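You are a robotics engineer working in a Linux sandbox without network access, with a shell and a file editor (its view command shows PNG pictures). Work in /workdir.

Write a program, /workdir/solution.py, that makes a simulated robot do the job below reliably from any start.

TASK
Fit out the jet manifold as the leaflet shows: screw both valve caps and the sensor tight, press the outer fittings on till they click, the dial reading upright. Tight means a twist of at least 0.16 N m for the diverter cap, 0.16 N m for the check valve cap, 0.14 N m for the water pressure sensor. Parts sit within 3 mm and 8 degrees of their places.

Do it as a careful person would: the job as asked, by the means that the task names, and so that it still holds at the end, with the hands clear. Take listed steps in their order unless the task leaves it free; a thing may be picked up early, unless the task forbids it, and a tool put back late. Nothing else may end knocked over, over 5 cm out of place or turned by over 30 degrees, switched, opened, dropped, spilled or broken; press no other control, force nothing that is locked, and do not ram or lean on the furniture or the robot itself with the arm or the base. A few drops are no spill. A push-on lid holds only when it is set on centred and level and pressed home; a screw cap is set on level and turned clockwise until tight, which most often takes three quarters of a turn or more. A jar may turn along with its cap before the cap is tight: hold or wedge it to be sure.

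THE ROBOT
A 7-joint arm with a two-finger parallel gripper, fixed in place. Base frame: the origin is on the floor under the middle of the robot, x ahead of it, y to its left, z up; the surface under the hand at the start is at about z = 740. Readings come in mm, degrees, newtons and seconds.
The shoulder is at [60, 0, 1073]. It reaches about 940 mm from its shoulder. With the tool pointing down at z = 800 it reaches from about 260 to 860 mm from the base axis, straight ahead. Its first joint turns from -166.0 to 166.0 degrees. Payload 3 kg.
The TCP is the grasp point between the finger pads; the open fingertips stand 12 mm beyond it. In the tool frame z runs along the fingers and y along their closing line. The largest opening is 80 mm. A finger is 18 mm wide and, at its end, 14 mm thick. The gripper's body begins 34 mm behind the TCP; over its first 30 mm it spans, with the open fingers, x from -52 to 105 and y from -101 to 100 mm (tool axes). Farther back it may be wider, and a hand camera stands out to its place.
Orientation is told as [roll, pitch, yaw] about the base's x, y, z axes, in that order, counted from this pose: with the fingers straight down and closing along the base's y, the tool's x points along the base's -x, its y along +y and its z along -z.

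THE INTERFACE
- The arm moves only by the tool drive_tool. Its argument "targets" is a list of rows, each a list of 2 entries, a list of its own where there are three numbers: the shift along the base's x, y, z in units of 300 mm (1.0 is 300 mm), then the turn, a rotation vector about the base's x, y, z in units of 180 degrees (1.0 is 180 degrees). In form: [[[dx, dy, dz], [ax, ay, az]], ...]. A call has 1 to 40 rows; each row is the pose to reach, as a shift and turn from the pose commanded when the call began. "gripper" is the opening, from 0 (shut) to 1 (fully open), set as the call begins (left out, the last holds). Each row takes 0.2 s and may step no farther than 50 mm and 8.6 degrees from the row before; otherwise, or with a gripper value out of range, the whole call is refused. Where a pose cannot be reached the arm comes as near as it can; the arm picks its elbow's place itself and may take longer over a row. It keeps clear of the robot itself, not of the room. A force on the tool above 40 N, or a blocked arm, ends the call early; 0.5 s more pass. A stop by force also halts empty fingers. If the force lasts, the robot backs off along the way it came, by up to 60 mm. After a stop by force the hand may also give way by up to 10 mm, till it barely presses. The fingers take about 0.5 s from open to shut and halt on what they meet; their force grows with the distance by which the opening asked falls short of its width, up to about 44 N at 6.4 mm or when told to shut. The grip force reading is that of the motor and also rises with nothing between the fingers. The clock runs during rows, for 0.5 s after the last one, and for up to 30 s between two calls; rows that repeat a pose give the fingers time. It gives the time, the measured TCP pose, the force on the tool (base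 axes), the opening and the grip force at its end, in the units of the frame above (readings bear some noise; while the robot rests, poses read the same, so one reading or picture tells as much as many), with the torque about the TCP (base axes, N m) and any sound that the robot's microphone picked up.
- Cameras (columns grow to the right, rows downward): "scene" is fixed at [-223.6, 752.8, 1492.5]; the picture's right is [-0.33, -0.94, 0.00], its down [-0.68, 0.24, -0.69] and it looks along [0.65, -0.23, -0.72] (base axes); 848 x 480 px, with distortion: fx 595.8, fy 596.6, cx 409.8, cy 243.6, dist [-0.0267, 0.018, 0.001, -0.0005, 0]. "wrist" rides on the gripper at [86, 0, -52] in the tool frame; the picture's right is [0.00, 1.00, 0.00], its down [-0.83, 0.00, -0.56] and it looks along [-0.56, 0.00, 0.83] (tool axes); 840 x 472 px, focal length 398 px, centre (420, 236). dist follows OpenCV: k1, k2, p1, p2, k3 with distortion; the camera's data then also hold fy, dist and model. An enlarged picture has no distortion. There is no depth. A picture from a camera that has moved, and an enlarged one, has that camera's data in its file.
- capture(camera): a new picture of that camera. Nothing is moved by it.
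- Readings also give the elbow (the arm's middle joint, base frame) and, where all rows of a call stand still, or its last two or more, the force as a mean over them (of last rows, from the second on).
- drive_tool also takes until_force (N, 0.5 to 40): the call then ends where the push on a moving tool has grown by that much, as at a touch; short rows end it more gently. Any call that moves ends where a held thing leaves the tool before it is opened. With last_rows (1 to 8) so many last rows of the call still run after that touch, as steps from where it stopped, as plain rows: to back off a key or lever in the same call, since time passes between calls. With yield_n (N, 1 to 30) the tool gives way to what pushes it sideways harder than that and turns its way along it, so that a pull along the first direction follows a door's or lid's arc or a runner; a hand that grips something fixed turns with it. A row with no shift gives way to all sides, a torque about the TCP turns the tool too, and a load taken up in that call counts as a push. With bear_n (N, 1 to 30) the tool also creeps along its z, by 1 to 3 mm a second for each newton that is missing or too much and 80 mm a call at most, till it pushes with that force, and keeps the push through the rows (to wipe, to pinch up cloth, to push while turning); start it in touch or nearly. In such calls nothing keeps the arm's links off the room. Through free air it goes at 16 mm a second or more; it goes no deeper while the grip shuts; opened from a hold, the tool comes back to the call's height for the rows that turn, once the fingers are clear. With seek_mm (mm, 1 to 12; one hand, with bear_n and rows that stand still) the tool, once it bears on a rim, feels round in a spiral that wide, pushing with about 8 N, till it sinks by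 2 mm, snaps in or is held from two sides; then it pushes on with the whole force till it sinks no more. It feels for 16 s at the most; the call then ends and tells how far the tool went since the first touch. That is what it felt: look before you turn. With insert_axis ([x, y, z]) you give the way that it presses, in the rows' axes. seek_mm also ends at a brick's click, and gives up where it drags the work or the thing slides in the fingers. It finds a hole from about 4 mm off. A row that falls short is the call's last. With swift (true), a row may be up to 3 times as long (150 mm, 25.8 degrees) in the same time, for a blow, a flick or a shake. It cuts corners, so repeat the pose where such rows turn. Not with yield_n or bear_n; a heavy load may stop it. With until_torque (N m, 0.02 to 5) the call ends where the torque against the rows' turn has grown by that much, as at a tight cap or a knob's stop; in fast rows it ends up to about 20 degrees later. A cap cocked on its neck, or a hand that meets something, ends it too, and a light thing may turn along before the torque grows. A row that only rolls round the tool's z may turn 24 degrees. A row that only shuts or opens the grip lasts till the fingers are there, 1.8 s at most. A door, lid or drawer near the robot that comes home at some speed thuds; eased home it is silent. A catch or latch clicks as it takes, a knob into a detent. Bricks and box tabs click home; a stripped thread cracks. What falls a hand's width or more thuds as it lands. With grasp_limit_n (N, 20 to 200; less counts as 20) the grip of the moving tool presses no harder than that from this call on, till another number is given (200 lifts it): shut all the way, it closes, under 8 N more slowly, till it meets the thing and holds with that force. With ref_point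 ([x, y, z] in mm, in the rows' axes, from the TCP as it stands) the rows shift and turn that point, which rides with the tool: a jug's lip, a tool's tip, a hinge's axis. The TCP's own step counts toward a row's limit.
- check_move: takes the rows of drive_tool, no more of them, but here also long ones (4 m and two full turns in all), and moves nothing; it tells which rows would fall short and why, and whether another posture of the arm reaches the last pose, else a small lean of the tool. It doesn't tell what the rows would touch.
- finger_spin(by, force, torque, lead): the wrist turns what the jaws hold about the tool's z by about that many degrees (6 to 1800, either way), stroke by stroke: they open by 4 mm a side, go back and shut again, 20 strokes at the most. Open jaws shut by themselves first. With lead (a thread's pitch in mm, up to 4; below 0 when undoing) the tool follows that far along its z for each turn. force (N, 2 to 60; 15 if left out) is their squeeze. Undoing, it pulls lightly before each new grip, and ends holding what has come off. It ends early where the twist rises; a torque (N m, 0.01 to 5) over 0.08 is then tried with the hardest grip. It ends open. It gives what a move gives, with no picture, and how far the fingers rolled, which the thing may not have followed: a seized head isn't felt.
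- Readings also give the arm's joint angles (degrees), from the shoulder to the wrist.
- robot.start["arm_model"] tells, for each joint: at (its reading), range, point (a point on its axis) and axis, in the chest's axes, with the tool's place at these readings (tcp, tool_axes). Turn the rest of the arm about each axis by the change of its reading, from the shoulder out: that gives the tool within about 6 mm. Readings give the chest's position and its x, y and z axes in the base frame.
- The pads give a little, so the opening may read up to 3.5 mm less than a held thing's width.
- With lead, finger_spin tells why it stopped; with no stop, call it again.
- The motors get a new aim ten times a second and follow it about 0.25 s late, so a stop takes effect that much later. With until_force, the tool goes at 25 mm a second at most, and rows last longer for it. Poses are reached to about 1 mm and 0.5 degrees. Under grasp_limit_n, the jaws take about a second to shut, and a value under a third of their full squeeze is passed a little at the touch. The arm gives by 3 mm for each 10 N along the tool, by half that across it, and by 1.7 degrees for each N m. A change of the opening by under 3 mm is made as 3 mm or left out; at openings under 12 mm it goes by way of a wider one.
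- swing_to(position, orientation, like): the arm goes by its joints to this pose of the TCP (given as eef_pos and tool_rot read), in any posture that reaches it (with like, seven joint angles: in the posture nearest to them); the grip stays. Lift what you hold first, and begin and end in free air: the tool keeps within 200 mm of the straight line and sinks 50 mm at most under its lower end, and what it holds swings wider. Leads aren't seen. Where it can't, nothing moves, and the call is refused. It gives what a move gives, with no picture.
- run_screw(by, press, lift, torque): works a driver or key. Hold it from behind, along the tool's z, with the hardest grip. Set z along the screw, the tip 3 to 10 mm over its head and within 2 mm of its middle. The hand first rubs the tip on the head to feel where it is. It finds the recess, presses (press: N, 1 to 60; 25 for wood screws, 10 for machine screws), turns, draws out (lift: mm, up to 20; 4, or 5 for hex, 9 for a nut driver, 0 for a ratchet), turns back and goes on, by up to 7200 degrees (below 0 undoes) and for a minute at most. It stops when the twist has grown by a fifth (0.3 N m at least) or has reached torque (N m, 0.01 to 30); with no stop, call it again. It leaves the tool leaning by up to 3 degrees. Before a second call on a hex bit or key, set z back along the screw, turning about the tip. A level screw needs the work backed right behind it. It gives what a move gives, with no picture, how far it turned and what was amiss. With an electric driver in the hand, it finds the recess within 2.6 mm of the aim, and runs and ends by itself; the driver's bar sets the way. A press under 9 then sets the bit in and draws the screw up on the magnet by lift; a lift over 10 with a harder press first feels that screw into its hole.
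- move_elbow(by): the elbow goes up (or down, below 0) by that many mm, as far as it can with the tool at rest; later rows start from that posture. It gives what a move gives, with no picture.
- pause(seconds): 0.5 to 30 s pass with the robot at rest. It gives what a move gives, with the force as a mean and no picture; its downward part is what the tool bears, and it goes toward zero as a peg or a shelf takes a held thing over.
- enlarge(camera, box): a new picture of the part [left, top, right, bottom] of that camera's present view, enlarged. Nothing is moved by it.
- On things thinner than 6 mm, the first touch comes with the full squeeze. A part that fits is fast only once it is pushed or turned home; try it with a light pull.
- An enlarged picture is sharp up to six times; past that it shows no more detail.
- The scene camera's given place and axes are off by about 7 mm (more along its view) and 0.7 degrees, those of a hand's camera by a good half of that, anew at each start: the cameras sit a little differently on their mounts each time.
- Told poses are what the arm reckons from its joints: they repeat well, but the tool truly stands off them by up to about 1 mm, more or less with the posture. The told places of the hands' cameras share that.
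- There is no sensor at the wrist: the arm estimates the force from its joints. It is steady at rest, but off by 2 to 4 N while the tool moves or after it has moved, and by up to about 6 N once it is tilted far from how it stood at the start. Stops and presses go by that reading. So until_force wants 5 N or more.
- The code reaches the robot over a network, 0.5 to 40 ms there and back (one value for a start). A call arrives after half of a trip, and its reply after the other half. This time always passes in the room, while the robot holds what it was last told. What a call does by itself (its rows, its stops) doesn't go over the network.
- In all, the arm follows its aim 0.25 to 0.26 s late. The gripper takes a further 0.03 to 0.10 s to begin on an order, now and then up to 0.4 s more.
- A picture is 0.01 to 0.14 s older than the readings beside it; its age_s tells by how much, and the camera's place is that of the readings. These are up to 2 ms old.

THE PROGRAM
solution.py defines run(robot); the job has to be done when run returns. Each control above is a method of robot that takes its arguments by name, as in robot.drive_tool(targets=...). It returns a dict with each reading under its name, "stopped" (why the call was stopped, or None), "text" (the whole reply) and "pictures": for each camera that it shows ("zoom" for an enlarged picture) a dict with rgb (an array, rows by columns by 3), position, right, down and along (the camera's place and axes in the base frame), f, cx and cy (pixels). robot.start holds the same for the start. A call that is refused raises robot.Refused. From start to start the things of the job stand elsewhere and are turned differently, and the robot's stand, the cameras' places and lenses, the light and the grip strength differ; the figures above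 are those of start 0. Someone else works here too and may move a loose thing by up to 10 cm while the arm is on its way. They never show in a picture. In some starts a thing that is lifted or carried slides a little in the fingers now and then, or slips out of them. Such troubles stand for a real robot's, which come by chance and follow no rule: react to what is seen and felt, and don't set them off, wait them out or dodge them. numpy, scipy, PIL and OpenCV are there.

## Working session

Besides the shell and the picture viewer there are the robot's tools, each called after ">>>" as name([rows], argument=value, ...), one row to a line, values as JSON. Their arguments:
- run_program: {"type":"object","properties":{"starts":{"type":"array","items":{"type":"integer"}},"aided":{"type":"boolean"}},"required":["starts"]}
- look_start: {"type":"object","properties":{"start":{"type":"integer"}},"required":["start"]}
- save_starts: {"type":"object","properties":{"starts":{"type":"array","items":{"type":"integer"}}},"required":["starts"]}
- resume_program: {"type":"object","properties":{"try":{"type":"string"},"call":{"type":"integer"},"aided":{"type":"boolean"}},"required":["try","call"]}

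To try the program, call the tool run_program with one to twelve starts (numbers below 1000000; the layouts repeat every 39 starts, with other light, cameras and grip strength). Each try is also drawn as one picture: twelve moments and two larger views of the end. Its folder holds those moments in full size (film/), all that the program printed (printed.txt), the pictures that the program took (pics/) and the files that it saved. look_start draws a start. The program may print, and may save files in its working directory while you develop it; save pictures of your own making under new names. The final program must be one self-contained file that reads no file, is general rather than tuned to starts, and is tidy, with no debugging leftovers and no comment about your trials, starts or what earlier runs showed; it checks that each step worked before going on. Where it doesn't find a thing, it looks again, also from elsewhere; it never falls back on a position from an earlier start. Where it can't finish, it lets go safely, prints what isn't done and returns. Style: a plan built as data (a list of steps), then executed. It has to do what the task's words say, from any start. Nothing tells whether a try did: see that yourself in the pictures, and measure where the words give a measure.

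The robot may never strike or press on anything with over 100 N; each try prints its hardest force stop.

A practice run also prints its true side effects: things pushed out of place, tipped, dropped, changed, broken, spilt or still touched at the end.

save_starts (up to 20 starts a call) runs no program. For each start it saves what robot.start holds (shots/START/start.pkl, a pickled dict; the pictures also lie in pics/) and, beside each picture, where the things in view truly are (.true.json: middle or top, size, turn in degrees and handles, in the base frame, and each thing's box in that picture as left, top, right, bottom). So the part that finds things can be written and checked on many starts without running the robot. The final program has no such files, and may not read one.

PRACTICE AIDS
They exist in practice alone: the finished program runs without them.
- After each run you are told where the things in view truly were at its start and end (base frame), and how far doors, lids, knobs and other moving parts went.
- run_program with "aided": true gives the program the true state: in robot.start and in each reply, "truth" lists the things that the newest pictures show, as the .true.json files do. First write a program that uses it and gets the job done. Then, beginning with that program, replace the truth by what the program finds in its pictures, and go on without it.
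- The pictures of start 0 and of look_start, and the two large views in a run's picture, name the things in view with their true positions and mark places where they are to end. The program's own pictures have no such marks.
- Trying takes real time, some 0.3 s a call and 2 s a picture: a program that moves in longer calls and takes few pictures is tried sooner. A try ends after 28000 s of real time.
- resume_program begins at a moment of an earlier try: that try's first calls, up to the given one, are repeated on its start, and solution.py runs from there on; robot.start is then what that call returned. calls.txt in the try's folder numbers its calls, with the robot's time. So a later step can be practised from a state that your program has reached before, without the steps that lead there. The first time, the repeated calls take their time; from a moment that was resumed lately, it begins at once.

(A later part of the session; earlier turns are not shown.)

```bash
cd /workdir; cat src/g_arm.py src/h_eyes.py src/i_find.py
```

```text
# ---------------------------------------------------------------- driving the arm

class Mishap(Exception):
    """Something went otherwise than planned; what was being done may be tried anew."""


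class Rethink(Mishap):
    """A closer look has spoilt a plan; nothing has been touched."""


class Arm:
    """The robot's controls, with poses told in the manifold's frame."""

    def __init__(self, robot):
        self.robot, self.kinematics, self.frame = robot, Kinematics(robot.start), pose()
        self.heard = ""
        self.note(robot.start)
        self.aim = self.measured
        self.bound = self.tool              # where it has last set out for
        self.load = np.zeros((0, 3))        # points on what is held, in the tool's frame

    def note(self, reply):
        rot = Rotation.from_euler("xyz", reply["tool_rot"], degrees=True).as_matrix()
        self.measured = pose(reply["eef_pos"], rot @ DOWN)
        self.joints, self.width = np.array(reply["joint angles"]), reply["grip_width"]
        self.force = np.array(reply.get("mean force", reply["wrist_force"]))
        self.stopped = reply["stopped"]
        self.heard += str(reply.get("heard", ""))

    @property
    def tool(self):
        return inverse(self.frame) @ self.measured

    @property
    def target(self):
        return inverse(self.frame) @ self.aim

    def drive(self, goal, step=40, hold=0, opening=None, **options):
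        """Go straight to a pose, by steps of so many mm; tell whether nothing stopped the arm."""
        goal = self.frame @ goal
        shift, spin = (goal - self.aim)[:3, 3], turn_of(goal[:3, :3] @ self.aim[:3, :3].T)
        count = math.ceil(max(np.linalg.norm(shift) / step, np.linalg.norm(spin) / 8, 1))
        count = min(count, 40 - hold)
        shares = np.minimum(np.arange(1, count + hold + 1) / count, 1)
        if opening is not None:
            options["gripper"] = float(min(opening / 80, 1))
        self.note(self.robot.drive_tool(targets=[
            [(shift * share / 300).tolist(), (spin * share / 180).tolist()] for share in shares],
            **options))
        self.aim = self.measured if self.stopped else goal
        return not self.stopped

    def go(self, goal, **options):
        """Go straight through free air, and make sure of arriving."""
        if not self.drive(goal, **options) or gap(self.tool, goal) > 4:
            note("short", (self.tool - goal)[:3, 3].round(1), gap(self.tool, goal), goal[:3, 3].round(), self.joints.round(), self.force.round())
            raise Mishap(self.stopped or "the arm fell short")

    def grip(self, opening):
        self.drive(self.target, opening=opening, hold=1)

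    def rest(self):
        self.note(self.robot.pause(seconds=.5))

    def feel_in(self):
        """Feel round for a hole under the held part and sink into it; else go back to the middle."""
        start = self.tool
        found = not self.drive(start, hold=2, bear_n=8, seek_mm=4, insert_axis=[0, 0, -1])
        self.aim = self.measured
        if not found:
            self.drive(raised(start, (self.tool - start)[2, 3] + 1), step=3)

    def spin(self, by, torque):
        """One clockwise stroke of the fingers; tell how far they rolled and if the twist rose."""
        reply = self.robot.finger_spin(by=int(by), force=15, torque=torque, lead=3)
        self.note(reply)
        self.aim = self.measured
        return reply["fingers rolled"], "rose to the torque" in str(self.stopped)

    def swing(self, goal, joints, halvings=2):
        """Go by the joints to a pose; in stages where the robot finds no way by itself."""
        aim = self.frame @ goal
        angles = Rotation.from_matrix(aim[:3, :3] @ DOWN).as_euler("xyz", degrees=True)
        try:
            self.note(self.robot.swing_to(position=aim[:3, 3].tolist(), like=joints.tolist(),
                                          orientation=angles.tolist()))
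        except self.robot.Refused:
            if not halvings:
                raise
            half = (self.joints + joints) / 2
            stage = inverse(self.frame) @ self.kinematics.forward(half[None])[2][0]
            self.swing(stage, half, halvings - 1)
            return self.swing(goal, joints, halvings - 1)
        arrived = not self.stopped and gap(self.measured, aim) < 4
        self.aim = aim if arrived else self.measured
        if not arrived:
            raise Mishap(self.stopped or "the arm fell short")

    def clear(self, start, end, heights):
        """Whether hand, load and links keep off the room as the joints go from start to end."""
        joints, local = np.linspace(start, end, 25), inverse(self.frame)
        hand = carry(local @ self.kinematics.forward(joints)[2],
                     np.vstack([fingers(self.width), PALM, self.load]))
        links = carry(local, self.kinematics.links(joints))
        sag = 50 if abs(end - start)[:6].max() > 60 else 8
        return min(heights.room(hand - Z * sag).min(), heights.room(links).min()) >= 10

    def travel(self, goal, joints, heights):
        """Rise as far as need be, swing over and sink to a pose."""
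        self.bound = goal
        tops, postures = np.stack([self.tool, goal]), np.stack([self.joints, joints])
        for height in (110, 140, 170, 200, 240, 290, 350):
            if self.clear(*postures, heights):
                break
            higher = raised(tops, np.maximum(height - tops[:, 2, 3], 0))
            found, reached = self.kinematics.inverse(self.frame @ higher, postures)
            tops[reached], postures[reached] = higher[reached], found[reached]
        note("unclear", tops[:, :3, 3].round().tolist(), postures.round().tolist()) if not self.clear(*postures, heights) else 0
        if gap(tops[0], self.tool) > 1:
            self.go(tops[0])
        self.swing(tops[1], postures[1])
        if gap(tops[1], goal) > 1:
            self.go(goal)
# ---------------------------------------------------------------- looking

# The views of a survey: the point looked at, the heading and dip of the gaze, the distance.
SURVEY = (((88, 0, 40), 90, 70, 380), ((20, 40, 30), 25, 62, 330), ((-20, -180, 0), 90, 80, 350),
          ((260, -180, 0), 90, 80, 350), ((170, 40, 30), 155, 62, 330),
          ((260, 110, 0), 90, 72, 330), ((-30, 110, 0), 90, 72, 330))
CLOSE_VIEWS = (((70, 0, 72), 0, 56, 190), ((105, 0, 72), 90, 56, 190),
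               ((140, 0, 72), 180, 56, 190), ((105, 0, 72), 270, 56, 190))
WIDER_VIEWS = (((120, -280, 0), 90, 85, 380), ((-90, -250, 0), 130, 75, 330),
               ((380, -250, 0), 50, 75, 330), ((370, 40, 0), 60, 75, 330),
               ((-110, 0, 0), 120, 80, 300), ((30, 60, 0), 270, 80, 280),
               ((190, 60, 0), 270, 80, 280), ((90, -60, 10), 90, 60, 250))


class Eyes:
    """Takes pictures with the hand's camera and tells their places in the manifold's frame."""

    def __init__(self, arm, planner):
        self.arm, self.planner = arm, planner
        pictures = arm.robot.start["pictures"]
        self.scene = Picture(pictures["scene"], np.array([146., 178, 164]))
        first = Picture(pictures["wrist"], self.scene.table)
        self.table, self.seat = first.table, inverse(arm.measured) @ first.told
        self.mount = pose()

    def place(self, picture):
        picture.camera = inverse(self.arm.frame) @ picture.told @ self.mount
        return picture

    def overview(self):
        return Picture(self.arm.robot.capture(camera="scene")["pictures"]["scene"], self.scene.table)

    def shoot(self):
        self.arm.rest()
        picture = Picture(self.arm.robot.capture(camera="wrist")["pictures"]["wrist"], self.table)
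        self.table = picture.table
        for finger in np.split(fingers(self.arm.width), 2):
            padded = (finger[:, None] + grid(*[(-1.5, 1.5)] * 3)).reshape(-1, 3)
            fill(picture.open, picture.project(padded, self.seat @ self.mount), 0)
        return self.place(picture)

    def view(self, point, heading, dip, distance):
        """The tool's pose from which its camera gazes at a point."""
        rot = about(Z, heading) @ about(Y, dip - 56) @ DOWN
        return pose(point - rot @ (self.seat[:3, 2] * distance + self.seat[:3, 3]), rot)

    def look(self, point, heading, dip, distance, heights):
        """A picture from the view that is nearest to the one asked and that the arm can reach."""
        changes = grid(range(-60, 61, 15), (0, -8, -16, 10), (0, 40, -40))
        tools = np.stack([self.view(np.array(point, float), *change + (heading, dip, distance))
                          for change in changes])
        joints, cost = self.planner.postures(tools, heights)
        cost += (np.linalg.norm(changes / (25, 8, 40), axis=1) + 3 * heights.risk(tools, 80)
                 + self.planner.qualms(tools))
        if not np.isfinite(cost.min()):
            raise Mishap("no view can be reached")
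        self.arm.travel(tools[cost.argmin()], joints[cost.argmin()], heights)
        return self.shoot()
# ---------------------------------------------------------------- finding the parts

# What else a known surface may pass for, in its shade or its gloss.
PASSES_FOR = {"white": ("cream",), "brass": ("black",)}


def hides(solid, place, camera):
    """Whether a solid would stand before a thing at that place, where the two overlap."""
    nearest = (np.clip(place, solid.corners.min(0), solid.corners.max(0)) * .9
               + solid.corners.mean(0) * .1)
    return (camera - nearest) @ (nearest - place) > 0


def contour(kind, eye):
    """Points on the edges of a part that show from eye, and points a little farther along them."""
    pairs = []
    for (low, _, start), (high, _, end) in (s.corners[[0, -24]] for s in kind.solids if s.colour):
        for ring in (circle(low, start, int(2.5 * low)), circle(high, end, int(2.5 * high))):
            pairs.append((ring, ring + np.cross(Z, ring) / 50))
        line = np.linspace([low, 0, start], [high, 0, end], int(end - start) // 2 + 2)
        aside = np.degrees(np.arccos(min(low / np.hypot(*eye[:2]), 1)))
        for rot in about(Z, heading_of(eye) + np.array([-aside, aside])):
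            pairs.append((line[1:-1] @ rot.T, line[2:] @ rot.T))
    points, nexts = map(np.vstack, zip(*pairs))
    rays = points[:, None] + unit(eye - points)[:, None] * np.arange(1.5, 60, 1.5)[:, None]
    shows = (np.hypot(rays[..., 0], rays[..., 1]) > kind.radius(rays[..., 2]) - .1).all(1)
    return points[shows], nexts[shows]


class Patch:
    """The piece of a picture round a place, with what is known to stand there."""

    def __init__(self, picture, place, reach, known):
        self.picture, self.gains = picture, {}
        self.scale = picture.focal / max((place - picture.camera[:3, 3]) @ picture.camera[:3, 2], 50)
        span = picture.project(place + grid(*[(-reach, reach)] * 3) * .8)
        self.corner, end = (np.int32(np.clip(p, 0, picture.size)) for p in (span.min(0), span.max(0)))
        box = np.s_[self.corner[1]:end[1], self.corner[0]:end[0]]
        self.shades = picture.shades[box]
        self.seen, self.explained = (np.zeros(self.shades.shape[:2], np.float32) for _ in range(2))
        if not self.seen.size:
            return
        colours, labels = [None, *COLOURS], np.zeros(self.seen.shape, np.uint8)
        known = sorted(known, key=lambda solid: -picture.distance(solid.corners.mean(0)))
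        for solid in (TABLE, PLATE, LABEL, STAND, *known):
            fill(labels, picture.outline(solid.corners) - self.corner, colours.index(solid.colour))
        self.bare = picture.open[box].copy()
        for solid in known:
            if hides(solid, place, picture.camera[:3, 3]):
                fill(self.bare, picture.outline(solid.corners) - self.corner, 0)
        self.seen[(labels > 0) & (self.bare > 0)] = 1
        for label in np.unique(labels[labels > 0]):
            where = cv2.dilate(np.uint8(labels == label), np.ones((3, 3))) > 0
            for colour in (colours[label], *PASSES_FOR.get(colours[label], ())):
                self.explained[where] = np.maximum(self.explained[where],
                                                   likeness(self.shades[where], colour))

    def sees(self, points):
        pixels = np.float32(self.picture.project(points.reshape(1, -1, 3)) - self.corner)
        return cv2.remap(self.bare, pixels, None, cv2.INTER_NEAREST).reshape(points.shape[:-1]) > 0

    def sight(self, place):
        """How much of the close surroundings of a place is seen."""
        return self.seen.size and self.sees(place + grid(*[(-10, 0, 10)] * 3)).mean()

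    def gain(self, colour):
        """How much better each pixel goes with a colour than with what is known to be there."""
        if colour not in self.gains:
            rival = .35 if colour == "wire" else np.maximum(self.explained, .35)
            gain = self.seen * (likeness(self.shades, colour) - rival if colour else 0)
            self.gains[colour] = gain.clip(0) if colour == "chrome" else gain
        return self.gains[colour]

    def outline(self, kind, frame):
        """For each pixel, which of a part's solids shows there, counted from 1."""
        labels = np.zeros(self.seen.shape, np.uint8)
        level = (self.picture.camera - frame)[:3, 3] @ frame[:3, 2]
        for k in np.argsort(-abs(kind.levels - level)):
            pixels = self.picture.project(carry(frame, kind.solids[k].corners))
            fill(labels, pixels - self.corner, int(k) + 1)
        return labels

    def weigh(self, kind, frame):
        """The gain over a part's outline, and how much of that outline is seen; in mm²."""
        labels = self.outline(kind, frame)
        gain = sum(self.gain(s.colour)[labels == k].sum() for k, s in enumerate(kind.solids, 1))
        return np.array([gain, self.seen[labels > 0].sum()]) / self.scale ** 2

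    def edges(self, kind, frame, reach):
        """For points on a part's edges: how far off (mm) an edge is seen within about reach, how
        plainly, and how that would change as the part shifts, or turns about its middle."""
        eye = carry(inverse(frame), self.picture.camera[None, :3, 3])[0]
        points, nexts = (carry(frame, some) for some in contour(kind, eye))
        pixels = self.picture.project(points)
        across = unit(self.picture.project(nexts) - pixels)[:, ::-1] * (1, -1)
        steps = np.arange(-2 * reach * self.scale - 2, 2 * reach * self.scale + 2.1, .5)
        shades = self.picture.sample(pixels[:, None] + across[:, None] * steps[:, None])[..., :3]
        change = np.linalg.norm((shades[:, 4:] - shades[:, :-4]) / CONTRAST, axis=2)
        peak = change >= np.maximum(np.roll(change, 1, 1), np.roll(change, -1, 1))
        offs = steps[2:-2] / self.scale
        plain = peak * change / (change + .7) * np.exp(-np.square(offs / reach) / 2)
        pull = np.stack([((self.picture.project(points + way) - pixels) * across).sum(1)
                         for way in np.eye(3)], 1) / self.scale
        arms = np.radians(points - carry(frame, [kind.heart]))
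        return np.c_[offs[plain.argmax(1)], plain.max(1), pull, np.cross(arms, pull)][self.sees(points)]


class Evidence:
    """What the pictures that show a place best tell about a part near it."""

    def __init__(self, pictures, kind, place, known, slack=14, count=5):
        near = [p for p in pictures if p.shows(p.project(place + grid(*[(-9, 9)] * 3))).any()]
        patches = [Patch(p, place, kind.reach + slack, known) for p in near]
        patches.sort(key=lambda patch: -patch.sight(place) * patch.scale)
        self.kind, self.patches = kind, [p for p in patches[:count] if p.sight(place) > .1]

    def weigh(self, frame):
        return sum((patch.weigh(self.kind, frame) for patch in self.patches), np.zeros(2))

    def score(self, frame):
        """The area that a part at this pose explains, by the picture."""
        return self.weigh(frame)[0] / max(len(self.patches), 1)

    def fit(self, frame):
        """The gain by the area: 0.65 where all goes with the part, below 0 where little does."""
        gain, area = self.weigh(frame)
        return gain / (area + 50)

    def shifted(self, frame, motion):
        """A pose after a motion: a shift, and a turn about the part's middle."""
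        middle = pose(carry(frame, [self.kind.heart])[0])
        return middle @ pose(motion[:3], turn(motion[3:])) @ inverse(middle) @ frame

    def adjust(self, frame, motions, rounds=4):
        """The pose near a given one that fits the colours seen."""
        amounts, _ = descend(lambda amounts: -self.score(self.shifted(frame, amounts @ motions)),
                             np.zeros(len(motions)), np.ones(len(motions)), rounds)
        return self.shifted(frame, amounts @ motions)

    def slide(self, frame, by=4, rounds=4):
        """The best pose near a given one, as the part slides on what it rests on."""
        motions = np.diag([by, by, 0, 0, 0, 3. * by])[[0, 1, 5] if lies(frame) else [0, 1]]
        return self.adjust(frame, motions, rounds)

    def trace(self, frame, motions):
        """The pose near a given one that fits the edges seen, and how plainly they are seen.
        Each of the motions is as much as is to be expected of its sort."""
        amounts, now, plain = np.zeros(len(motions)), frame, np.zeros(1)
        for reach in (3, 2, 1.4, 1, .7, .7) if self.patches else ():
            edges = np.vstack([patch.edges(self.kind, now, reach) for patch in self.patches])
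            offs, plain, slope = edges[:, 0], edges[:, 1], edges[:, 2:] @ motions.T
            offs = offs + slope @ amounts
            for _ in range(4):
                weights = plain ** 2 / (1 + np.square((offs - slope @ amounts) / reach * 2)) ** 2
                amounts = np.linalg.solve(slope.T * weights @ slope + np.eye(len(motions)),
                                          slope.T * weights @ offs)
            now = self.shifted(frame, amounts @ motions)
        return now, plain.sum() / (len(plain) + 5)

    def settle(self, place):
        """The best resting pose near a place; unusual rests are tried where the usual fits ill."""
        best = []
        for lean in self.kind.rests:
            middle = place
            for by, shifts in ((5, (-9, 0, 9)), (2, (0,))):
                frames = [resting(self.kind, *(middle + about(Z, heading) @ X * shift)[:2], heading, lean)
                          for heading, shift in (grid(range(0, 360, 20), shifts) if lean % 180 else [(0, 0)])]
                frame = self.slide(max(frames, key=self.score), by, 2)
                middle = Part(self.kind, frame).middle
            best.append((self.score(frame) * (.93 if best else 1), frame))
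            if self.fit(frame) > .45:
                break
        return max(best, key=lambda pair: pair[0])[1]

    def merit(self, found):
        frame, plain = found
        return plain + self.fit(frame) / 2

    def sharpen(self, frame, trust=0):
        """A resting pose made exact by the edges, a lying part being tried either way round."""
        if not lies(frame):
            return self.trace(frame, np.diag([3, 3, .2, 0, 0, 0])[:3])
        flipped = self.slide(rested(self.kind, self.shifted(frame, np.r_[0, 0, 0, 0, 0, 180])), 3, 3)
        one, other = (self.trace(guess, np.diag([3, 3, .4, 2, 2, 8])) for guess in (frame, flipped))
        return one if self.merit(one) + trust > self.merit(other) else other

    def spin(self, frame):
        """The pose turned round its axis as the part's mark shows, and how plainly it shows."""
        mark, period = self.kind.mark, 360 // self.kind.folds
        spun = pose(rot=about(Z, range(360)))
        points = carry(spun, mark.on)
        normals = Z if mark.on[0, 2] > self.kind.length - 3 else unit(points * (1, 1, 0))
        sums = np.zeros((2, 360))
        for patch in self.patches:
            picture = patch.picture
            eye = carry(inverse(frame), picture.camera[None, :3, 3])[0]
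            weights = np.maximum((unit(eye - points) * normals).sum(2) - .25, 0) * patch.scale
            weights *= patch.sees(carry(frame @ spun, mark.on))
            on, off = (picture.sample(picture.project(carry(frame @ spun, some)))[..., mark.channel]
                       for some in (mark.on, mark.off))
            sums += (weights * np.sqrt(abs(on - off))).mean(1), weights.mean(1)
        total, weight = gaussian_filter1d(sums.reshape(2, -1, period).sum(1), 2, mode="wrap")
        profile = (total - weight * total.sum() / (weight.sum() + 1e-6)) / np.sqrt(weight + .1)
        return frame @ spun[profile.argmax()], profile.max()


class Portrait:
    """Edges seen on a part between the open fingers, by which it is known again when held."""

    def __init__(self, picture, part):
        grain, outline = picture.grain(.7), np.zeros_like(picture.open)
        for solid in part.solids:
            fill(outline, picture.outline(solid.corners), 1)
        plain = (cv2.dilate(outline, np.ones((7, 7))) > 0) & (np.linalg.norm(grain, axis=2) > .45)
        rows, columns = np.random.default_rng(0).permutation(np.argwhere(plain))[:300].T
        rays = unit(np.c_[(np.c_[columns, rows] - picture.centre) / picture.focal, np.ones(len(rows))])
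        depths = picture.distance(part.middle) + np.arange(-70, 70, .7)
        points = carry(inverse(part.pose) @ picture.camera, rays[:, None] * depths[:, None])
        radii = np.maximum(*(part.kind.radius(points[..., 2] + off) for off in (-.7, .7)))
        outside = np.maximum(np.hypot(points[..., 0], points[..., 1]) - radii, 0)
        hit = outside.min(1) < .8
        self.points, self.ways = points[hit, outside[hit].argmin(1)], grain[rows[hit], columns[hit]]

    def slid(self, picture, tool, grasp):
        """The grasp as it was; or another, if the part has plainly slid or swung between the pads."""
        if len(self.points) < 50:
            return grasp
        grain, camera = picture.grain(1.2), inverse(tool) @ picture.camera
        gaze = unit(Z * PAD - camera[:3, 3])

        def best(slides):
            """The best of some slides: across the gaze, to the side, along the gaze, and a swing."""
            frames = (pose(Z * PAD + slides[:, :3] @ [np.cross(Y, gaze), Y, gaze], about(Y, slides[:, 3]))
                      @ pose(-Z * PAD) @ inverse(grasp))
            scores = np.concatenate([
                (cv2.remap(grain, np.float32(picture.project(carry(some, self.points), camera)), None,
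                           cv2.INTER_LINEAR) * self.ways).sum(2).mean(1)
                for some in np.array_split(frames, 8)])
            return slides[scores.argmax()], scores.max(), frames[scores.argmax()]

        coarse = grid(np.arange(-10, 10.1, .5), [0], range(-4, 13, 2), range(-18, 19, 2))
        fine = grid((-.25, 0, .25), np.linspace(-.6, .6, 5), (-1, 0, 1), (-1, 0, 1))
        slight = np.linalg.norm(coarse / (1.6, 1, 2.4, 3), np.inf, axis=1) < 1
        near, far = (best(best(slides)[0] + fine) for slides in (coarse[slight], coarse))
        note("slid", near[1], far[1], far[0].round(1))
        return inverse(far[2]) if far[1] > near[1] + .07 else grasp


def likely_places(pictures, kinds, known):
    """For each kind, the places where the pictures together show most of its colours."""
    places = grid(range(-196, 480, 4), range(-412, 240, 4)).reshape(169, -1, 2)
    sums = {kind: np.zeros((2, *places.shape[:2]), np.float32) for kind in kinds}
    for picture in pictures:
        free = picture.open.copy()
        for solid in known:
            fill(free, picture.outline(solid.corners), 0)
        shades, free = picture.shades[::2, ::2], free[::2, ::2]
        floor = np.max([likeness(shades, c) for c in ("table", "navy", "wood")], 0)
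        for kind in kinds:
            colours = {s.colour for s in kind.solids} - {"black", "brass", None}
            like = np.max([likeness(shades, c) for c in colours or {"black"}], 0)
            gain = (like - floor * (kind is not SPRING)).clip(-.1) * free
            layers = cv2.GaussianBlur(np.dstack([gain, np.float32(free)]), (0, 0), 2.5)
            height = kind.heart[2] if kind.rests[0] == 0 else 13
            pixels = picture.project(np.dstack([places, np.full(places.shape[:2], height)]))
            sums[kind] += np.moveaxis(cv2.remap(layers, np.float32(pixels / 2), None,
                                                cv2.INTER_LINEAR), 2, 0)
    leads = {}
    for kind, (gain, weight) in sums.items():
        mean = cv2.GaussianBlur(gain / (weight + 1), (0, 0), 1.5)
        peaks = (mean == cv2.dilate(mean, np.ones((9, 9)))) & (mean > .04)
        leads[kind] = places[peaks][np.argsort(-mean[peaks])[:8]]
    return leads


def find_parts(pictures, wanted, known):
    """Parts of the wanted kinds, the plainest first, each hiding or explaining what it covers."""
    def judged(kind, place, frame=None):
        evidence = Evidence(pictures, kind, place, known)
        part = Part(kind, evidence.settle(place) if frame is None else frame)
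        return evidence.score(part.pose), evidence, part

    wanted, known, found = list(wanted), list(known), []
    leads = [judged(kind, np.array([*place, 15]))
             for kind, places in likely_places(pictures, set(wanted), known).items()
             for place in places]
    while leads := [lead for lead in leads if lead[2].kind in wanted and lead[0] > 20]:
        leads.sort(key=lambda lead: lead[0])
        _, evidence, part = leads.pop()
        part.pose, plain = evidence.sharpen(part.pose)
        if plain < .27 or evidence.fit(part.pose) < .1:
            continue
        if part.kind.mark:
            part.pose, _ = evidence.spin(part.pose)
        found.append(part)
        wanted.remove(part.kind)
        known += part.solids
        leads = [judged(other.kind, other.middle, other.pose)
                 if np.linalg.norm(other.middle - part.middle) < part.kind.reach + other.kind.reach
                 else (score, view, other) for score, view, other in leads if other.kind in wanted]
    return found
```

```bash
cd /workdir; cat src/j_scene.py src/k_fitter.py
```

```text
# ---------------------------------------------------------------- knowing where things are

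class Scene:
    """What is known of the things on the table, and the looking that keeps it true."""

    def __init__(self, arm, eyes):
        self.arm, self.eyes = arm, eyes
        self.leaflet = leaflet(85, 150, width=560)      # wherever it may be, till it is seen
        self.parts = []
        self.portrait = None                            # of the part that was taken last

    def others(self, *but):
        return [*self.leaflet, *(s for part in self.parts if part not in but for s in part.solids)]

    def heights(self, *but):
        return Heights([STAND, *self.others(*but)])

    def loose(self):
        return [part for part in self.parts if not part.fitted]

    def evidence(self, pictures, part, **options):
        """What pictures tell about a part, or about as much of it as stands out of its place."""
        sunk = [step.sunk + step.place[2] - part.pose[2, 3] for step in PLAN if part.is_at(step)]
        seen = Part(part.kind.above(min(sunk[0], part.kind.length - 8)) if sunk else part.kind,
                    part.pose)
        return Evidence(pictures, seen.kind, seen.middle,
                        [*MANIFOLD, *FURNITURE, *self.others(part)], **options)

    def survey(self, views):
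        heights = self.heights()
        return [self.eyes.look(*view, heights) for view in views]

    def spot_manifold(self):
        """Find the manifold roughly, turning the arm aside to look again if need be."""
        frame, score = sight_manifold(self.eyes.scene)
        for aside in (-35, 70, -105, 140):
            note("spot", score)
            if score > .1:
                return frame
            self.arm.swing(pose(rot=about(Z, aside)) @ self.arm.target,
                           self.arm.joints + aside * np.eye(7)[0])
            frame, score = max(map(sight_manifold, (self.eyes.shoot(), self.eyes.overview())),
                               key=lambda found: found[1])
        raise Mishap("the manifold is not to be seen")

    def find_all(self):
        """Find the manifold, the leaflet and the parts."""
        self.arm.frame = self.spot_manifold()
        for _ in range(3):
            pictures = self.survey(SURVEY[:1])
            frame, score = sight_manifold(pictures[0])
            self.arm.frame = frame if score > .1 else self.arm.frame
            pictures += self.survey(SURVEY[1:] + CLOSE_VIEWS)
            frame, mount, misfit = calibrate(pictures, self.arm.frame)
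            note("calibrate", score, misfit)
            if misfit < 1:
                break
        else:
            raise Mishap("the manifold's bores are not to be seen")
        self.arm.frame, self.eyes.mount = frame, mount
        pictures = [self.eyes.place(picture) for picture in pictures]
        place, score = sight_leaflet([pictures[k] for k in (0, 1, 4, 5, 6)])
        note("leaflet", place.round(), score)
        if score > .2:
            self.leaflet = leaflet(*place)
        self.take_stock(pictures)

    def take_stock(self, pictures, thorough=False):
        """Find anew all the parts that are not at their places; look wider if some are missed."""
        placed = [part for part in self.parts if any(map(part.is_at, PLAN))]
        wanted = [step.kind for step in PLAN if not any(part.is_at(step) for part in placed)]
        known = [*MANIFOLD, *FURNITURE, *self.leaflet, *(s for part in placed for s in part.solids)]
        self.parts = placed + find_parts(pictures, wanted, known)
        if thorough or len(self.parts) < len(PLAN):
            note("missing", len(PLAN) - len(self.parts))
            self.parts = placed + find_parts(pictures + self.survey(WIDER_VIEWS), wanted, known)
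        note("stock", self.parts)

    def look_closely(self, part):
        """Make a loose part's pose exact by a picture from where the hand is."""
        picture = self.eyes.shoot()
        evidence = self.evidence([picture], part)
        frame, plain = evidence.sharpen(evidence.slide(part.pose, 2, 2), trust=.03)
        note("look", part, frame, plain, evidence.fit(frame))
        if plain < .33 or evidence.fit(frame) < -.3:
            raise Mishap(f"the {part.kind.name} is not where it was")
        part.pose = frame
        return picture

    def look_between_fingers(self, part, earlier):
        """See that a part is still there, and just how it lies between the open fingers."""
        picture = self.eyes.shoot()
        evidence, last = self.evidence([earlier, picture], part), self.evidence([picture], part)
        turns = 3 * lies(part.pose)
        part.pose, _ = evidence.trace(part.pose, np.diag([1, 1, 1, turns, turns, turns]))
        _, plain = last.trace(part.pose, np.eye(6) / 9)
        note("reach", part, part.pose, plain, last.fit(part.pose))
        if plain < .3 or last.fit(part.pose) < -.3:
            raise Mishap(f"the {part.kind.name} is not where it was")
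        if part.kind.mark:
            frame, plain = evidence.spin(part.pose)
            note("spin", part, frame, plain)
            part.pose = frame if plain > .12 else part.pose
        self.portrait = Portrait(picture, part)

    def look_in_hand(self, part, grasp):
        """The grasp that a picture shows: a part may slide, or swing between the pads."""
        picture, tool = self.eyes.shoot(), self.arm.tool
        part.pose = tool @ inverse(self.portrait.slid(picture, tool, grasp))
        motions = np.diag([1, .3, 1, .5, 3, .5]) @ np.kron(np.eye(2), tool[:3, :3].T)
        frame, plain = self.evidence([picture], part).trace(part.pose, motions)
        note("hover", part, frame, plain)
        part.pose = frame
        return inverse(frame) @ tool

    def inspect(self, step, part, aside=0):
        """Look at a step's place, and tell whether a part stands there; if so, how high."""
        middle = carry(pose(step.place), [step.kind.above(step.sunk).heart])[0]
        picture = self.eyes.look(middle, (90 if middle[1] < 1 else 180) + aside, 50, 170, self.heights())
        part.pose = pose(step.place)
        evidence = self.evidence([picture], part, slack=30)
        found = [evidence.trace(raised(part.pose, height), np.diag([.5, .5, 2, 1, 1, 0]))
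                 for height in range(0, step.entry - step.place[2] + 1, 3)]
        merits = [evidence.merit(one) + .1 * (one is found[0]) for one in found]
        part.pose, plain = found[np.argmax(merits)]
        if part.kind is GAUGE:
            part.pose, _ = evidence.spin(part.pose)
        note("inspect", part, part.pose, part.pose[2, 3] - step.place[2], plain, evidence.fit(part.pose))
        return plain > .3 and evidence.fit(part.pose) > -.03
# ---------------------------------------------------------------- doing the job

HOVER = 12          # how far above its entry a part is checked before it goes in
THREAD = 6          # how far above its home a screwed part rests before it is turned
HOME = 2.5          # how far above its place a part may be seen, and count as home
UPRIGHT = 6         # and by how many degrees the dial may be seen turned
TRIES = 9           # how often a step is tried


class Fitter:
    """Carries out the steps."""

    def __init__(self, robot):
        self.arm = Arm(robot)
        self.planner = Planner(self.arm)
        self.scene = Scene(self.arm, Eyes(self.arm, self.planner))
        self.held = self.grasp = self.width = None
        self.upset = False      # whether a mishap may have left things elsewhere than is known

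    # planning

    def holds(self, part, heights, skew=False):
        """The ways to hold a part, or None; if it is in the hand, just that one."""
        if part is self.held:
            return Holds(*(np.array([value]) for value in (
                self.arm.tool, self.grasp, self.width, self.width, self.arm.joints, 0.)))
        return self.planner.picks(part, heights, skew)

    def seating(self, step, part, heights=None):
        """The best move that brings a part to its place, or None."""
        heights = heights or self.scene.heights(part)
        drops = {"set": (0, 2.5, 5, 8), "screw": (THREAD,), "press": (0,)}[step.how]
        spins, drops = grid(range(0, 360, 15), drops).T
        askew = spins * step.kind.folds % 360 > 0
        prices = (drops - drops.min()) / 2.5 + np.where(askew, np.inf if step.kind is GAUGE else 4, 0)
        holds = self.holds(part, heights)
        return holds and self.planner.move(holds, raised(pose(step.place, about(Z, spins)), drops),
                                           prices, step.entry - step.place[2] + HOVER, heights)

    def outlook(self, part, heights):
        """About what it would cost to get a part to its place from where it lies."""
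        step = next(step for step in PLAN if step.kind is part.kind and not any(
            other.fitted and other.is_at(step) for other in self.scene.parts))
        if move := self.seating(step, part, heights):
            return min(move.cost, 15)
        holds = self.holds(part, heights)
        return 15 + np.degrees(np.arccos(-holds.grasp[:, 2, 2].min().clip(-1))) / 5 if holds else np.inf

    def free_spots(self, part, heights):
        """Places on the table with much room round them, the best first."""
        room = cv2.distanceTransform(np.uint8(heights.maps[0] < 20), cv2.DIST_L2, 3)
        spots = grid(range(-60, 360, 10), range(-320, -100, 10))
        columns, rows = np.int32(spots - heights.CORNER).T
        reach = np.linalg.norm(spots - inverse(self.arm.frame)[:2, 3], axis=1)
        merit = np.minimum(room[rows, columns], 125) - np.maximum(abs(reach - 530) - 50, 0) / 2
        merit -= np.linalg.norm(spots - part.middle[:2], axis=1) / 25
        return spots[cheapest(-merit, spots / 80)[:3]]

    def staging(self, part):
        """The best move that leaves a part at a free spot, handy for its step; or None."""
        kind, heights = part.kind, self.scene.heights(part)
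        holds = self.holds(part, heights)
        if holds is None or holds.cost.min() > 6:
            holds = self.holds(part, heights, skew=True)
        spins, lean = pose(rot=about(Z, range(0, 360, 30))), lean_of(part.pose)
        for spot in self.free_spots(part, heights) if holds else ():
            goals, prices = [], []
            for rest in (rest for rest in kind.rests if rest < lean + 20):
                for heading in range(0, 360, 45):
                    if heading == 0 or rest % 180:
                        price = self.outlook(Part(kind, resting(kind, *spot, heading, rest)), heights)
                    for loose in (rest, *(tips_into(kind, rest) if rest < lean - 20 else ())):
                        goals.append(resting(kind, *spot, heading, loose) @ spins)
                        prices.append(price + (loose > rest) * 3 + (loose - rest) / 8)
            if move := self.planner.move(holds, np.concatenate(goals), np.repeat(prices, len(spins)),
                                         30, heights):
                return move
        return None

    def in_the_way(self, part):
        """The neighbour that had best be shifted so that a part can be taken."""
        near = [other for other in self.scene.loose()
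                if other is not part and math.dist(other.middle, part.middle) < 160]
        near.sort(key=lambda other: math.dist(other.middle, part.middle) + 200 * (
            self.holds(part, self.scene.heights(part, other), skew=True) is None))
        for other in near:
            if self.staging(other):
                return other
        raise Mishap(f"found no way to take the {part.kind.name}")

    def choose(self, step):
        """A part for a step that can be brought straight to its place, shifted first if need be."""
        for shifts in range(6):
            parts = [part for part in self.scene.loose() if part.kind is step.kind]
            if not parts:
                raise Mishap(f"the {step.kind.name} is not to be seen")
            costs = [move.cost if (move := self.seating(step, part)) else np.inf for part in parts]
            note("choose", step.kind.name, np.round(costs, 1))
            if min(costs) < 9 + 3 * shifts:
                return parts[np.argmin(costs)]
            detours = [move.cost + 2 if (move := self.staging(part)) else np.inf for part in parts]
            note("detours", np.round(detours, 1))
            if min(costs) < min(detours):
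                return parts[np.argmin(costs)]
            part = parts[np.argmin(detours)]
            self.shift(part if min(detours) < np.inf else self.in_the_way(part))
        raise Mishap(f"found no way to bring the {step.kind.name} to its place")

    # taking and putting down

    def take(self, part, plan, leeway):
        """Pick a part up for the move that plan(part) gives, and tell that move."""
        for _ in range(3):
            move, before = plan(part), part.pose
            if move is None:
                break
            self.arm.grip(move.opening)
            self.arm.travel(move.pick @ pose(-Z * LOOK_BACK), move.pick_joints, self.scene.heights())
            picture = self.scene.look_closely(part)
            pick = part.pose @ inverse(before) @ move.pick
            risk = self.scene.heights(part).risk(pick[None], move.opening)[0]
            if gap(pick, move.pick) < 5 and risk < np.inf:
                self.arm.go(pick @ pose(-Z * 35))
                self.arm.go(pick, step=5, until_force=10)
                self.scene.look_between_fingers(part, picture)
                self.shut(part, move.width, leeway)
                return move
        raise Rethink(f"found no way to take the {part.kind.name}")

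    def shut(self, part, width, leeway):
        """Shut the fingers on a part, feel that it is about as wide as it should be, and lift it."""
        grasp = shut_on(part, self.arm.tool[None])[0]
        self.arm.grip(0)
        note("shut", part, part.pose, self.arm.width + GIVE, width)
        if abs(self.arm.width + GIVE - width) > min(leeway, width / 2):
            raise Mishap(f"the fingers missed the {part.kind.name}")
        self.held, self.grasp, self.width = part, grasp, self.arm.width + GIVE
        self.arm.load = carry(inverse(grasp), part.kind.corners[::3])
        self.arm.go(raised(self.arm.target, 20), step=10)

    def holding(self):
        return self.held is not None and self.arm.width + GIVE > self.width - 4

    def check_hold(self):
        if not self.holding():
            raise Mishap(f"the {self.held.kind.name} slipped out")

    def foot(self):
        return (self.arm.tool @ inverse(self.grasp))[2, 3]

    def bring(self, move, plan, rise):
        """Carry the held part to above its goal, allowing for how it may slide; tell the goal."""
        part = self.held
        heights = self.scene.heights(part)
        for _ in range(4):
            self.arm.travel(raised(move.goal @ self.grasp, rise), move.place_joints, heights)
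            self.check_hold()
            before, self.grasp = self.grasp, self.scene.look_in_hand(part, self.grasp)
            self.arm.load = carry(inverse(self.grasp), part.kind.corners[::3])
            if gap(before, self.grasp) < 2.5:
                return move.goal
            if heights.risk((move.goal @ self.grasp)[None], self.width + 7)[0] == np.inf:
                move = plan(part)
            if move is None:
                break
        raise Mishap(f"the {part.kind.name} sits badly in the fingers")

    def let_go(self):
        """Take the load off the hand, open it and rise clear."""
        self.held.pose = self.arm.tool @ inverse(self.grasp)
        self.arm.drive(self.arm.tool)
        self.arm.grip(self.width + 7)
        self.held, self.arm.load = None, self.arm.load[:0]
        self.arm.go(raised(self.arm.target, 45), step=15)

    def set_down(self, move):
        part, goal = self.held, self.bring(move, self.staging, 30)
        tool = goal @ self.grasp
        if self.arm.drive(raised(tool, 8), step=5, until_force=12):
            self.arm.drive(raised(tool, -3), step=1.5, until_force=5)
        note("down", part, self.arm.tool @ inverse(self.grasp), (self.arm.tool - tool)[2, 3])
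        self.let_go()
        part.pose = settled(part.kind, part.pose, goal)

    def shift(self, part):
        self.set_down(self.take(part, self.staging, leeway=9))

    # fitting

    def put_in(self, step, part):
        """Take a part, lower it into its place, press it home if that is asked, and let go."""
        plan = partial(self.seating, step)
        goal = self.bring(self.take(part, plan, leeway=4), plan, step.entry - step.place[2] + HOVER)
        self.arm.heard = ""
        self.arm.go(raised(goal @ self.grasp, step.entry + 4 - goal[2, 3]))
        unloaded = self.arm.force[2]
        note("entry", part, self.arm.tool @ inverse(self.grasp))
        self.lower(goal[2, 3])
        if self.foot() > max(goal[2, 3] + 4, min(goal[2, 3] + 12, step.entry - 6)):
            raise Mishap(f"the {part.kind.name} did not go in")
        if step.how == "press":
            self.press(unloaded)
        if step.how == "set" and self.foot() < goal[2, 3] - 3:
            self.arm.drive(raised(self.arm.tool, goal[2, 3] - self.foot()))
        self.let_go()

    def lower(self, height):
        """Lower the held part's foot to a height, feeling for the way in where it gets stuck."""
        tool, stuck = pose((self.arm.target - self.arm.tool)[:3, 3] * (1, 1, 0)) @ self.arm.target, 0
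        while self.foot() > height + 4 and stuck < 3:
            before = self.foot()
            if stuck == 1:
                self.arm.feel_in()
            else:
                self.arm.drive(raised(tool, height - 1.5 - before), step=2.5, until_force=7)
            note("touch", self.held, self.arm.tool @ inverse(self.grasp), self.foot(), height, stuck)
            self.check_hold()
            tool, stuck = self.arm.tool, (stuck + 1) * (self.foot() > before - 1.5)

    def clicked(self):
        return self.arm.heard.rfind("snap") > self.arm.heard.rfind("pop")

    def press(self, unloaded):
        """Push the held part down, a little at a time, till it clicks."""
        start, depth = self.arm.tool, 0
        while not self.clicked():
            depth += 2.5
            if depth > 28 or self.arm.force[2] - unloaded > 33:
                raise Mishap(f"the {self.held.kind.name} did not click")
            self.arm.drive(raised(start, -depth), step=1.3)
            if self.arm.stopped and not self.clicked():
                raise Mishap(self.arm.stopped)
        note("pressed", depth, round(self.foot(), 1), self.arm.force.round(), round(unloaded))

    def stroke(self, step, part, opening):
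        """The pose that a stroke best starts from, the posture above it, and how far it turns."""
        heights = self.scene.heights(part)
        tools = pose(np.add(step.place, Z * (step.kind.grips[0][0] + PAD)),
                     about(Z, range(0, 360, 10)) @ DOWN)
        joints, cost = self.planner.strokes(tools, raised(tools, 45), heights)
        cost += heights.risk(tools, opening + 3)
        arcs = [(first - np.arange(count)) % 36 for first in range(36) for count in range(4, 11)]
        price, first, count = min((cost[arc].max() + 20 / len(arc), arc[0], len(arc))
                                  for arc in arcs if np.ptp(joints[arc, 6]) < 120)
        note("stroke", first * 10, 10 * count - 10, round(price, 1))
        if price == np.inf:
            raise Mishap(f"there is no room to turn the {step.kind.name}")
        return tools[first], joints[first], 10 * (count - 1)

    def screw(self, step, part):
        """Turn a part that rests on its thread clockwise, stroke by stroke, till it is tight."""
        opening = 2 * step.kind.grips[0][1] + 12
        tool, joints, stroke = self.stroke(step, part, opening)
        self.arm.grip(opening)
        self.arm.travel(raised(tool, 45), joints, self.scene.heights())
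        above = np.clip(part.pose[2, 3] - step.place[2], 0, THREAD)
        self.arm.go(raised(tool, above), step=5, until_force=10)
        for turned in range(stroke, 1500, stroke):
            rolled, tight = self.arm.spin(stroke, 1.7 * step.twist)
            note("spun", part, part.pose, rolled, tight)
            if tight and rolled < 15:
                self.arm.go(raised(self.arm.target, 45), step=15)
                return
            self.arm.go(raised(tool, max(above - turned / 120, 0)))
        raise Mishap(f"the {step.kind.name} did not get tight")

    def is_home(self, step, part, slack=0):
        """Whether a part stands as low as its place, give or take, and the dial upright."""
        return part.pose[2, 3] < step.place[2] + slack + HOME and (
            part.kind is not GAUGE or abs(heading_of(part.pose[:3, 0])) < UPRIGHT)

    def seen_home(self, step, part):
        return any(self.scene.inspect(step, part, aside) and self.is_home(step, part)
                   for aside in (0, 40))

    def fit(self, step):
        """Carry out a step, or what is left of it, and see that it has worked."""
        part = next((part for part in self.scene.loose() if part.is_at(step)), None)
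        if part is None:
            part = self.choose(step)
            self.put_in(step, part)
        elif not self.is_home(step, part, THREAD * (step.how == "screw")) or (
                step.how == "press" and not self.clicked()):
            self.put_in(step, part)
        if step.how == "screw":
            self.screw(step, part)
        if not self.seen_home(step, part):
            raise Mishap(f"the {step.kind.name} is not seen to be home")
        part.pose, part.fitted = pose(step.place), True
        self.arm.heard = ""

    def free_hand(self):
        """Put down what is held, at a free spot or else right below, and rise clear."""
        self.arm.rest()
        self.arm.drive(self.arm.tool)
        if self.holding():
            with suppress(Mishap):
                self.arm.go(raised(self.arm.target, 15), step=5, until_force=25)
                self.grasp = self.scene.look_in_hand(self.held, self.grasp)
                if move := self.staging(self.held):
                    self.set_down(move)
        if self.holding():
            self.arm.drive(raised(self.arm.target, -self.foot() - 5), step=4, until_force=6)
            self.let_go()
        self.held, self.arm.load = None, self.arm.load[:0]
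        self.arm.grip(self.arm.width + 8)
        self.arm.drive(raised(self.arm.target, max(150 - self.arm.target[2, 3], 0)), step=15)

    def recover(self, step, thorough):
        """Free the hand and see anew where everything is, beginning at the step's place."""
        self.free_hand()
        self.arm.grip(80)
        part = next((part for part in self.scene.loose() if part.is_at(step)), None)
        if part is None:
            part = Part(step.kind, pose(step.place))
            self.scene.parts.append(part)
        if not self.scene.inspect(step, part, aside=-45):
            self.scene.parts.remove(part)
        self.scene.take_stock(self.scene.survey(SURVEY), thorough)

    def hemmed_in(self, part):
        """Whether a part will be hard to take once those before it are fitted."""
        last = max(k for k, step in enumerate(PLAN) if step.kind is part.kind)
        fitted = [s for step in PLAN[:last] for s in moved(step.kind.solids, pose(step.place))]
        holds = self.holds(part, Heights([STAND, *self.scene.leaflet, *fitted]))
        return last > 0 and (holds is None or holds.cost.min() > 6)

    def clear_ahead(self):
        """Shift to free spots the parts that would be hemmed in later on."""
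        for part in self.scene.loose():
            for _ in range(3):
                if not self.hemmed_in(part):
                    break
                note("ahead", part.kind.name)
                self.shift(part if self.staging(part) else self.in_the_way(part))

    def persist(self, step, action):
        """Try an action for a step till it is done, and tell if it is; some mishaps are borne."""
        self.planner.unlucky.clear()
        for attempt in range(TRIES):
            try:
                if self.upset:
                    self.recover(step, thorough=attempt > 2)
                    self.upset = False
                action()
                return True
            except (Mishap, self.arm.robot.Refused) as mishap:
                print(f"{step.kind.name}: {mishap}")
                note("MISHAP", mishap)
                if not isinstance(mishap, Rethink) or attempt % 3 == 2:
                    self.upset = True
                    self.planner.unlucky.append(self.arm.bound)
        return False

    def come_undone(self):
        """The steps whose pressed parts are no longer seen to be home."""
        for step in PLAN:
            part = next(part for part in self.scene.parts if part.is_at(step))
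            if step.how == "press" and not self.seen_home(step, part):
                part.fitted, self.upset = False, True
                yield step

    def carry_out(self):
        self.scene.find_all()
        self.persist(PLAN[0], self.clear_ahead)
        for steps in (PLAN, self.come_undone()):
            for step in steps:
                if not self.persist(step, partial(self.fit, step)):
                    raise Mishap(f"gave up on the {step.kind.name}")

    def not_done(self):
        return [step.kind.name for step in PLAN
                if not any(part.fitted and part.is_at(step) for part in self.scene.parts)]


def run(robot):
    fitter = Fitter(robot)
    try:
        fitter.carry_out()
    except (Mishap, robot.Refused) as mishap:
        print(f"{mishap}; not done:", ", ".join(fitter.not_done()))
    with suppress(Mishap, robot.Refused):
        fitter.free_hand()
```

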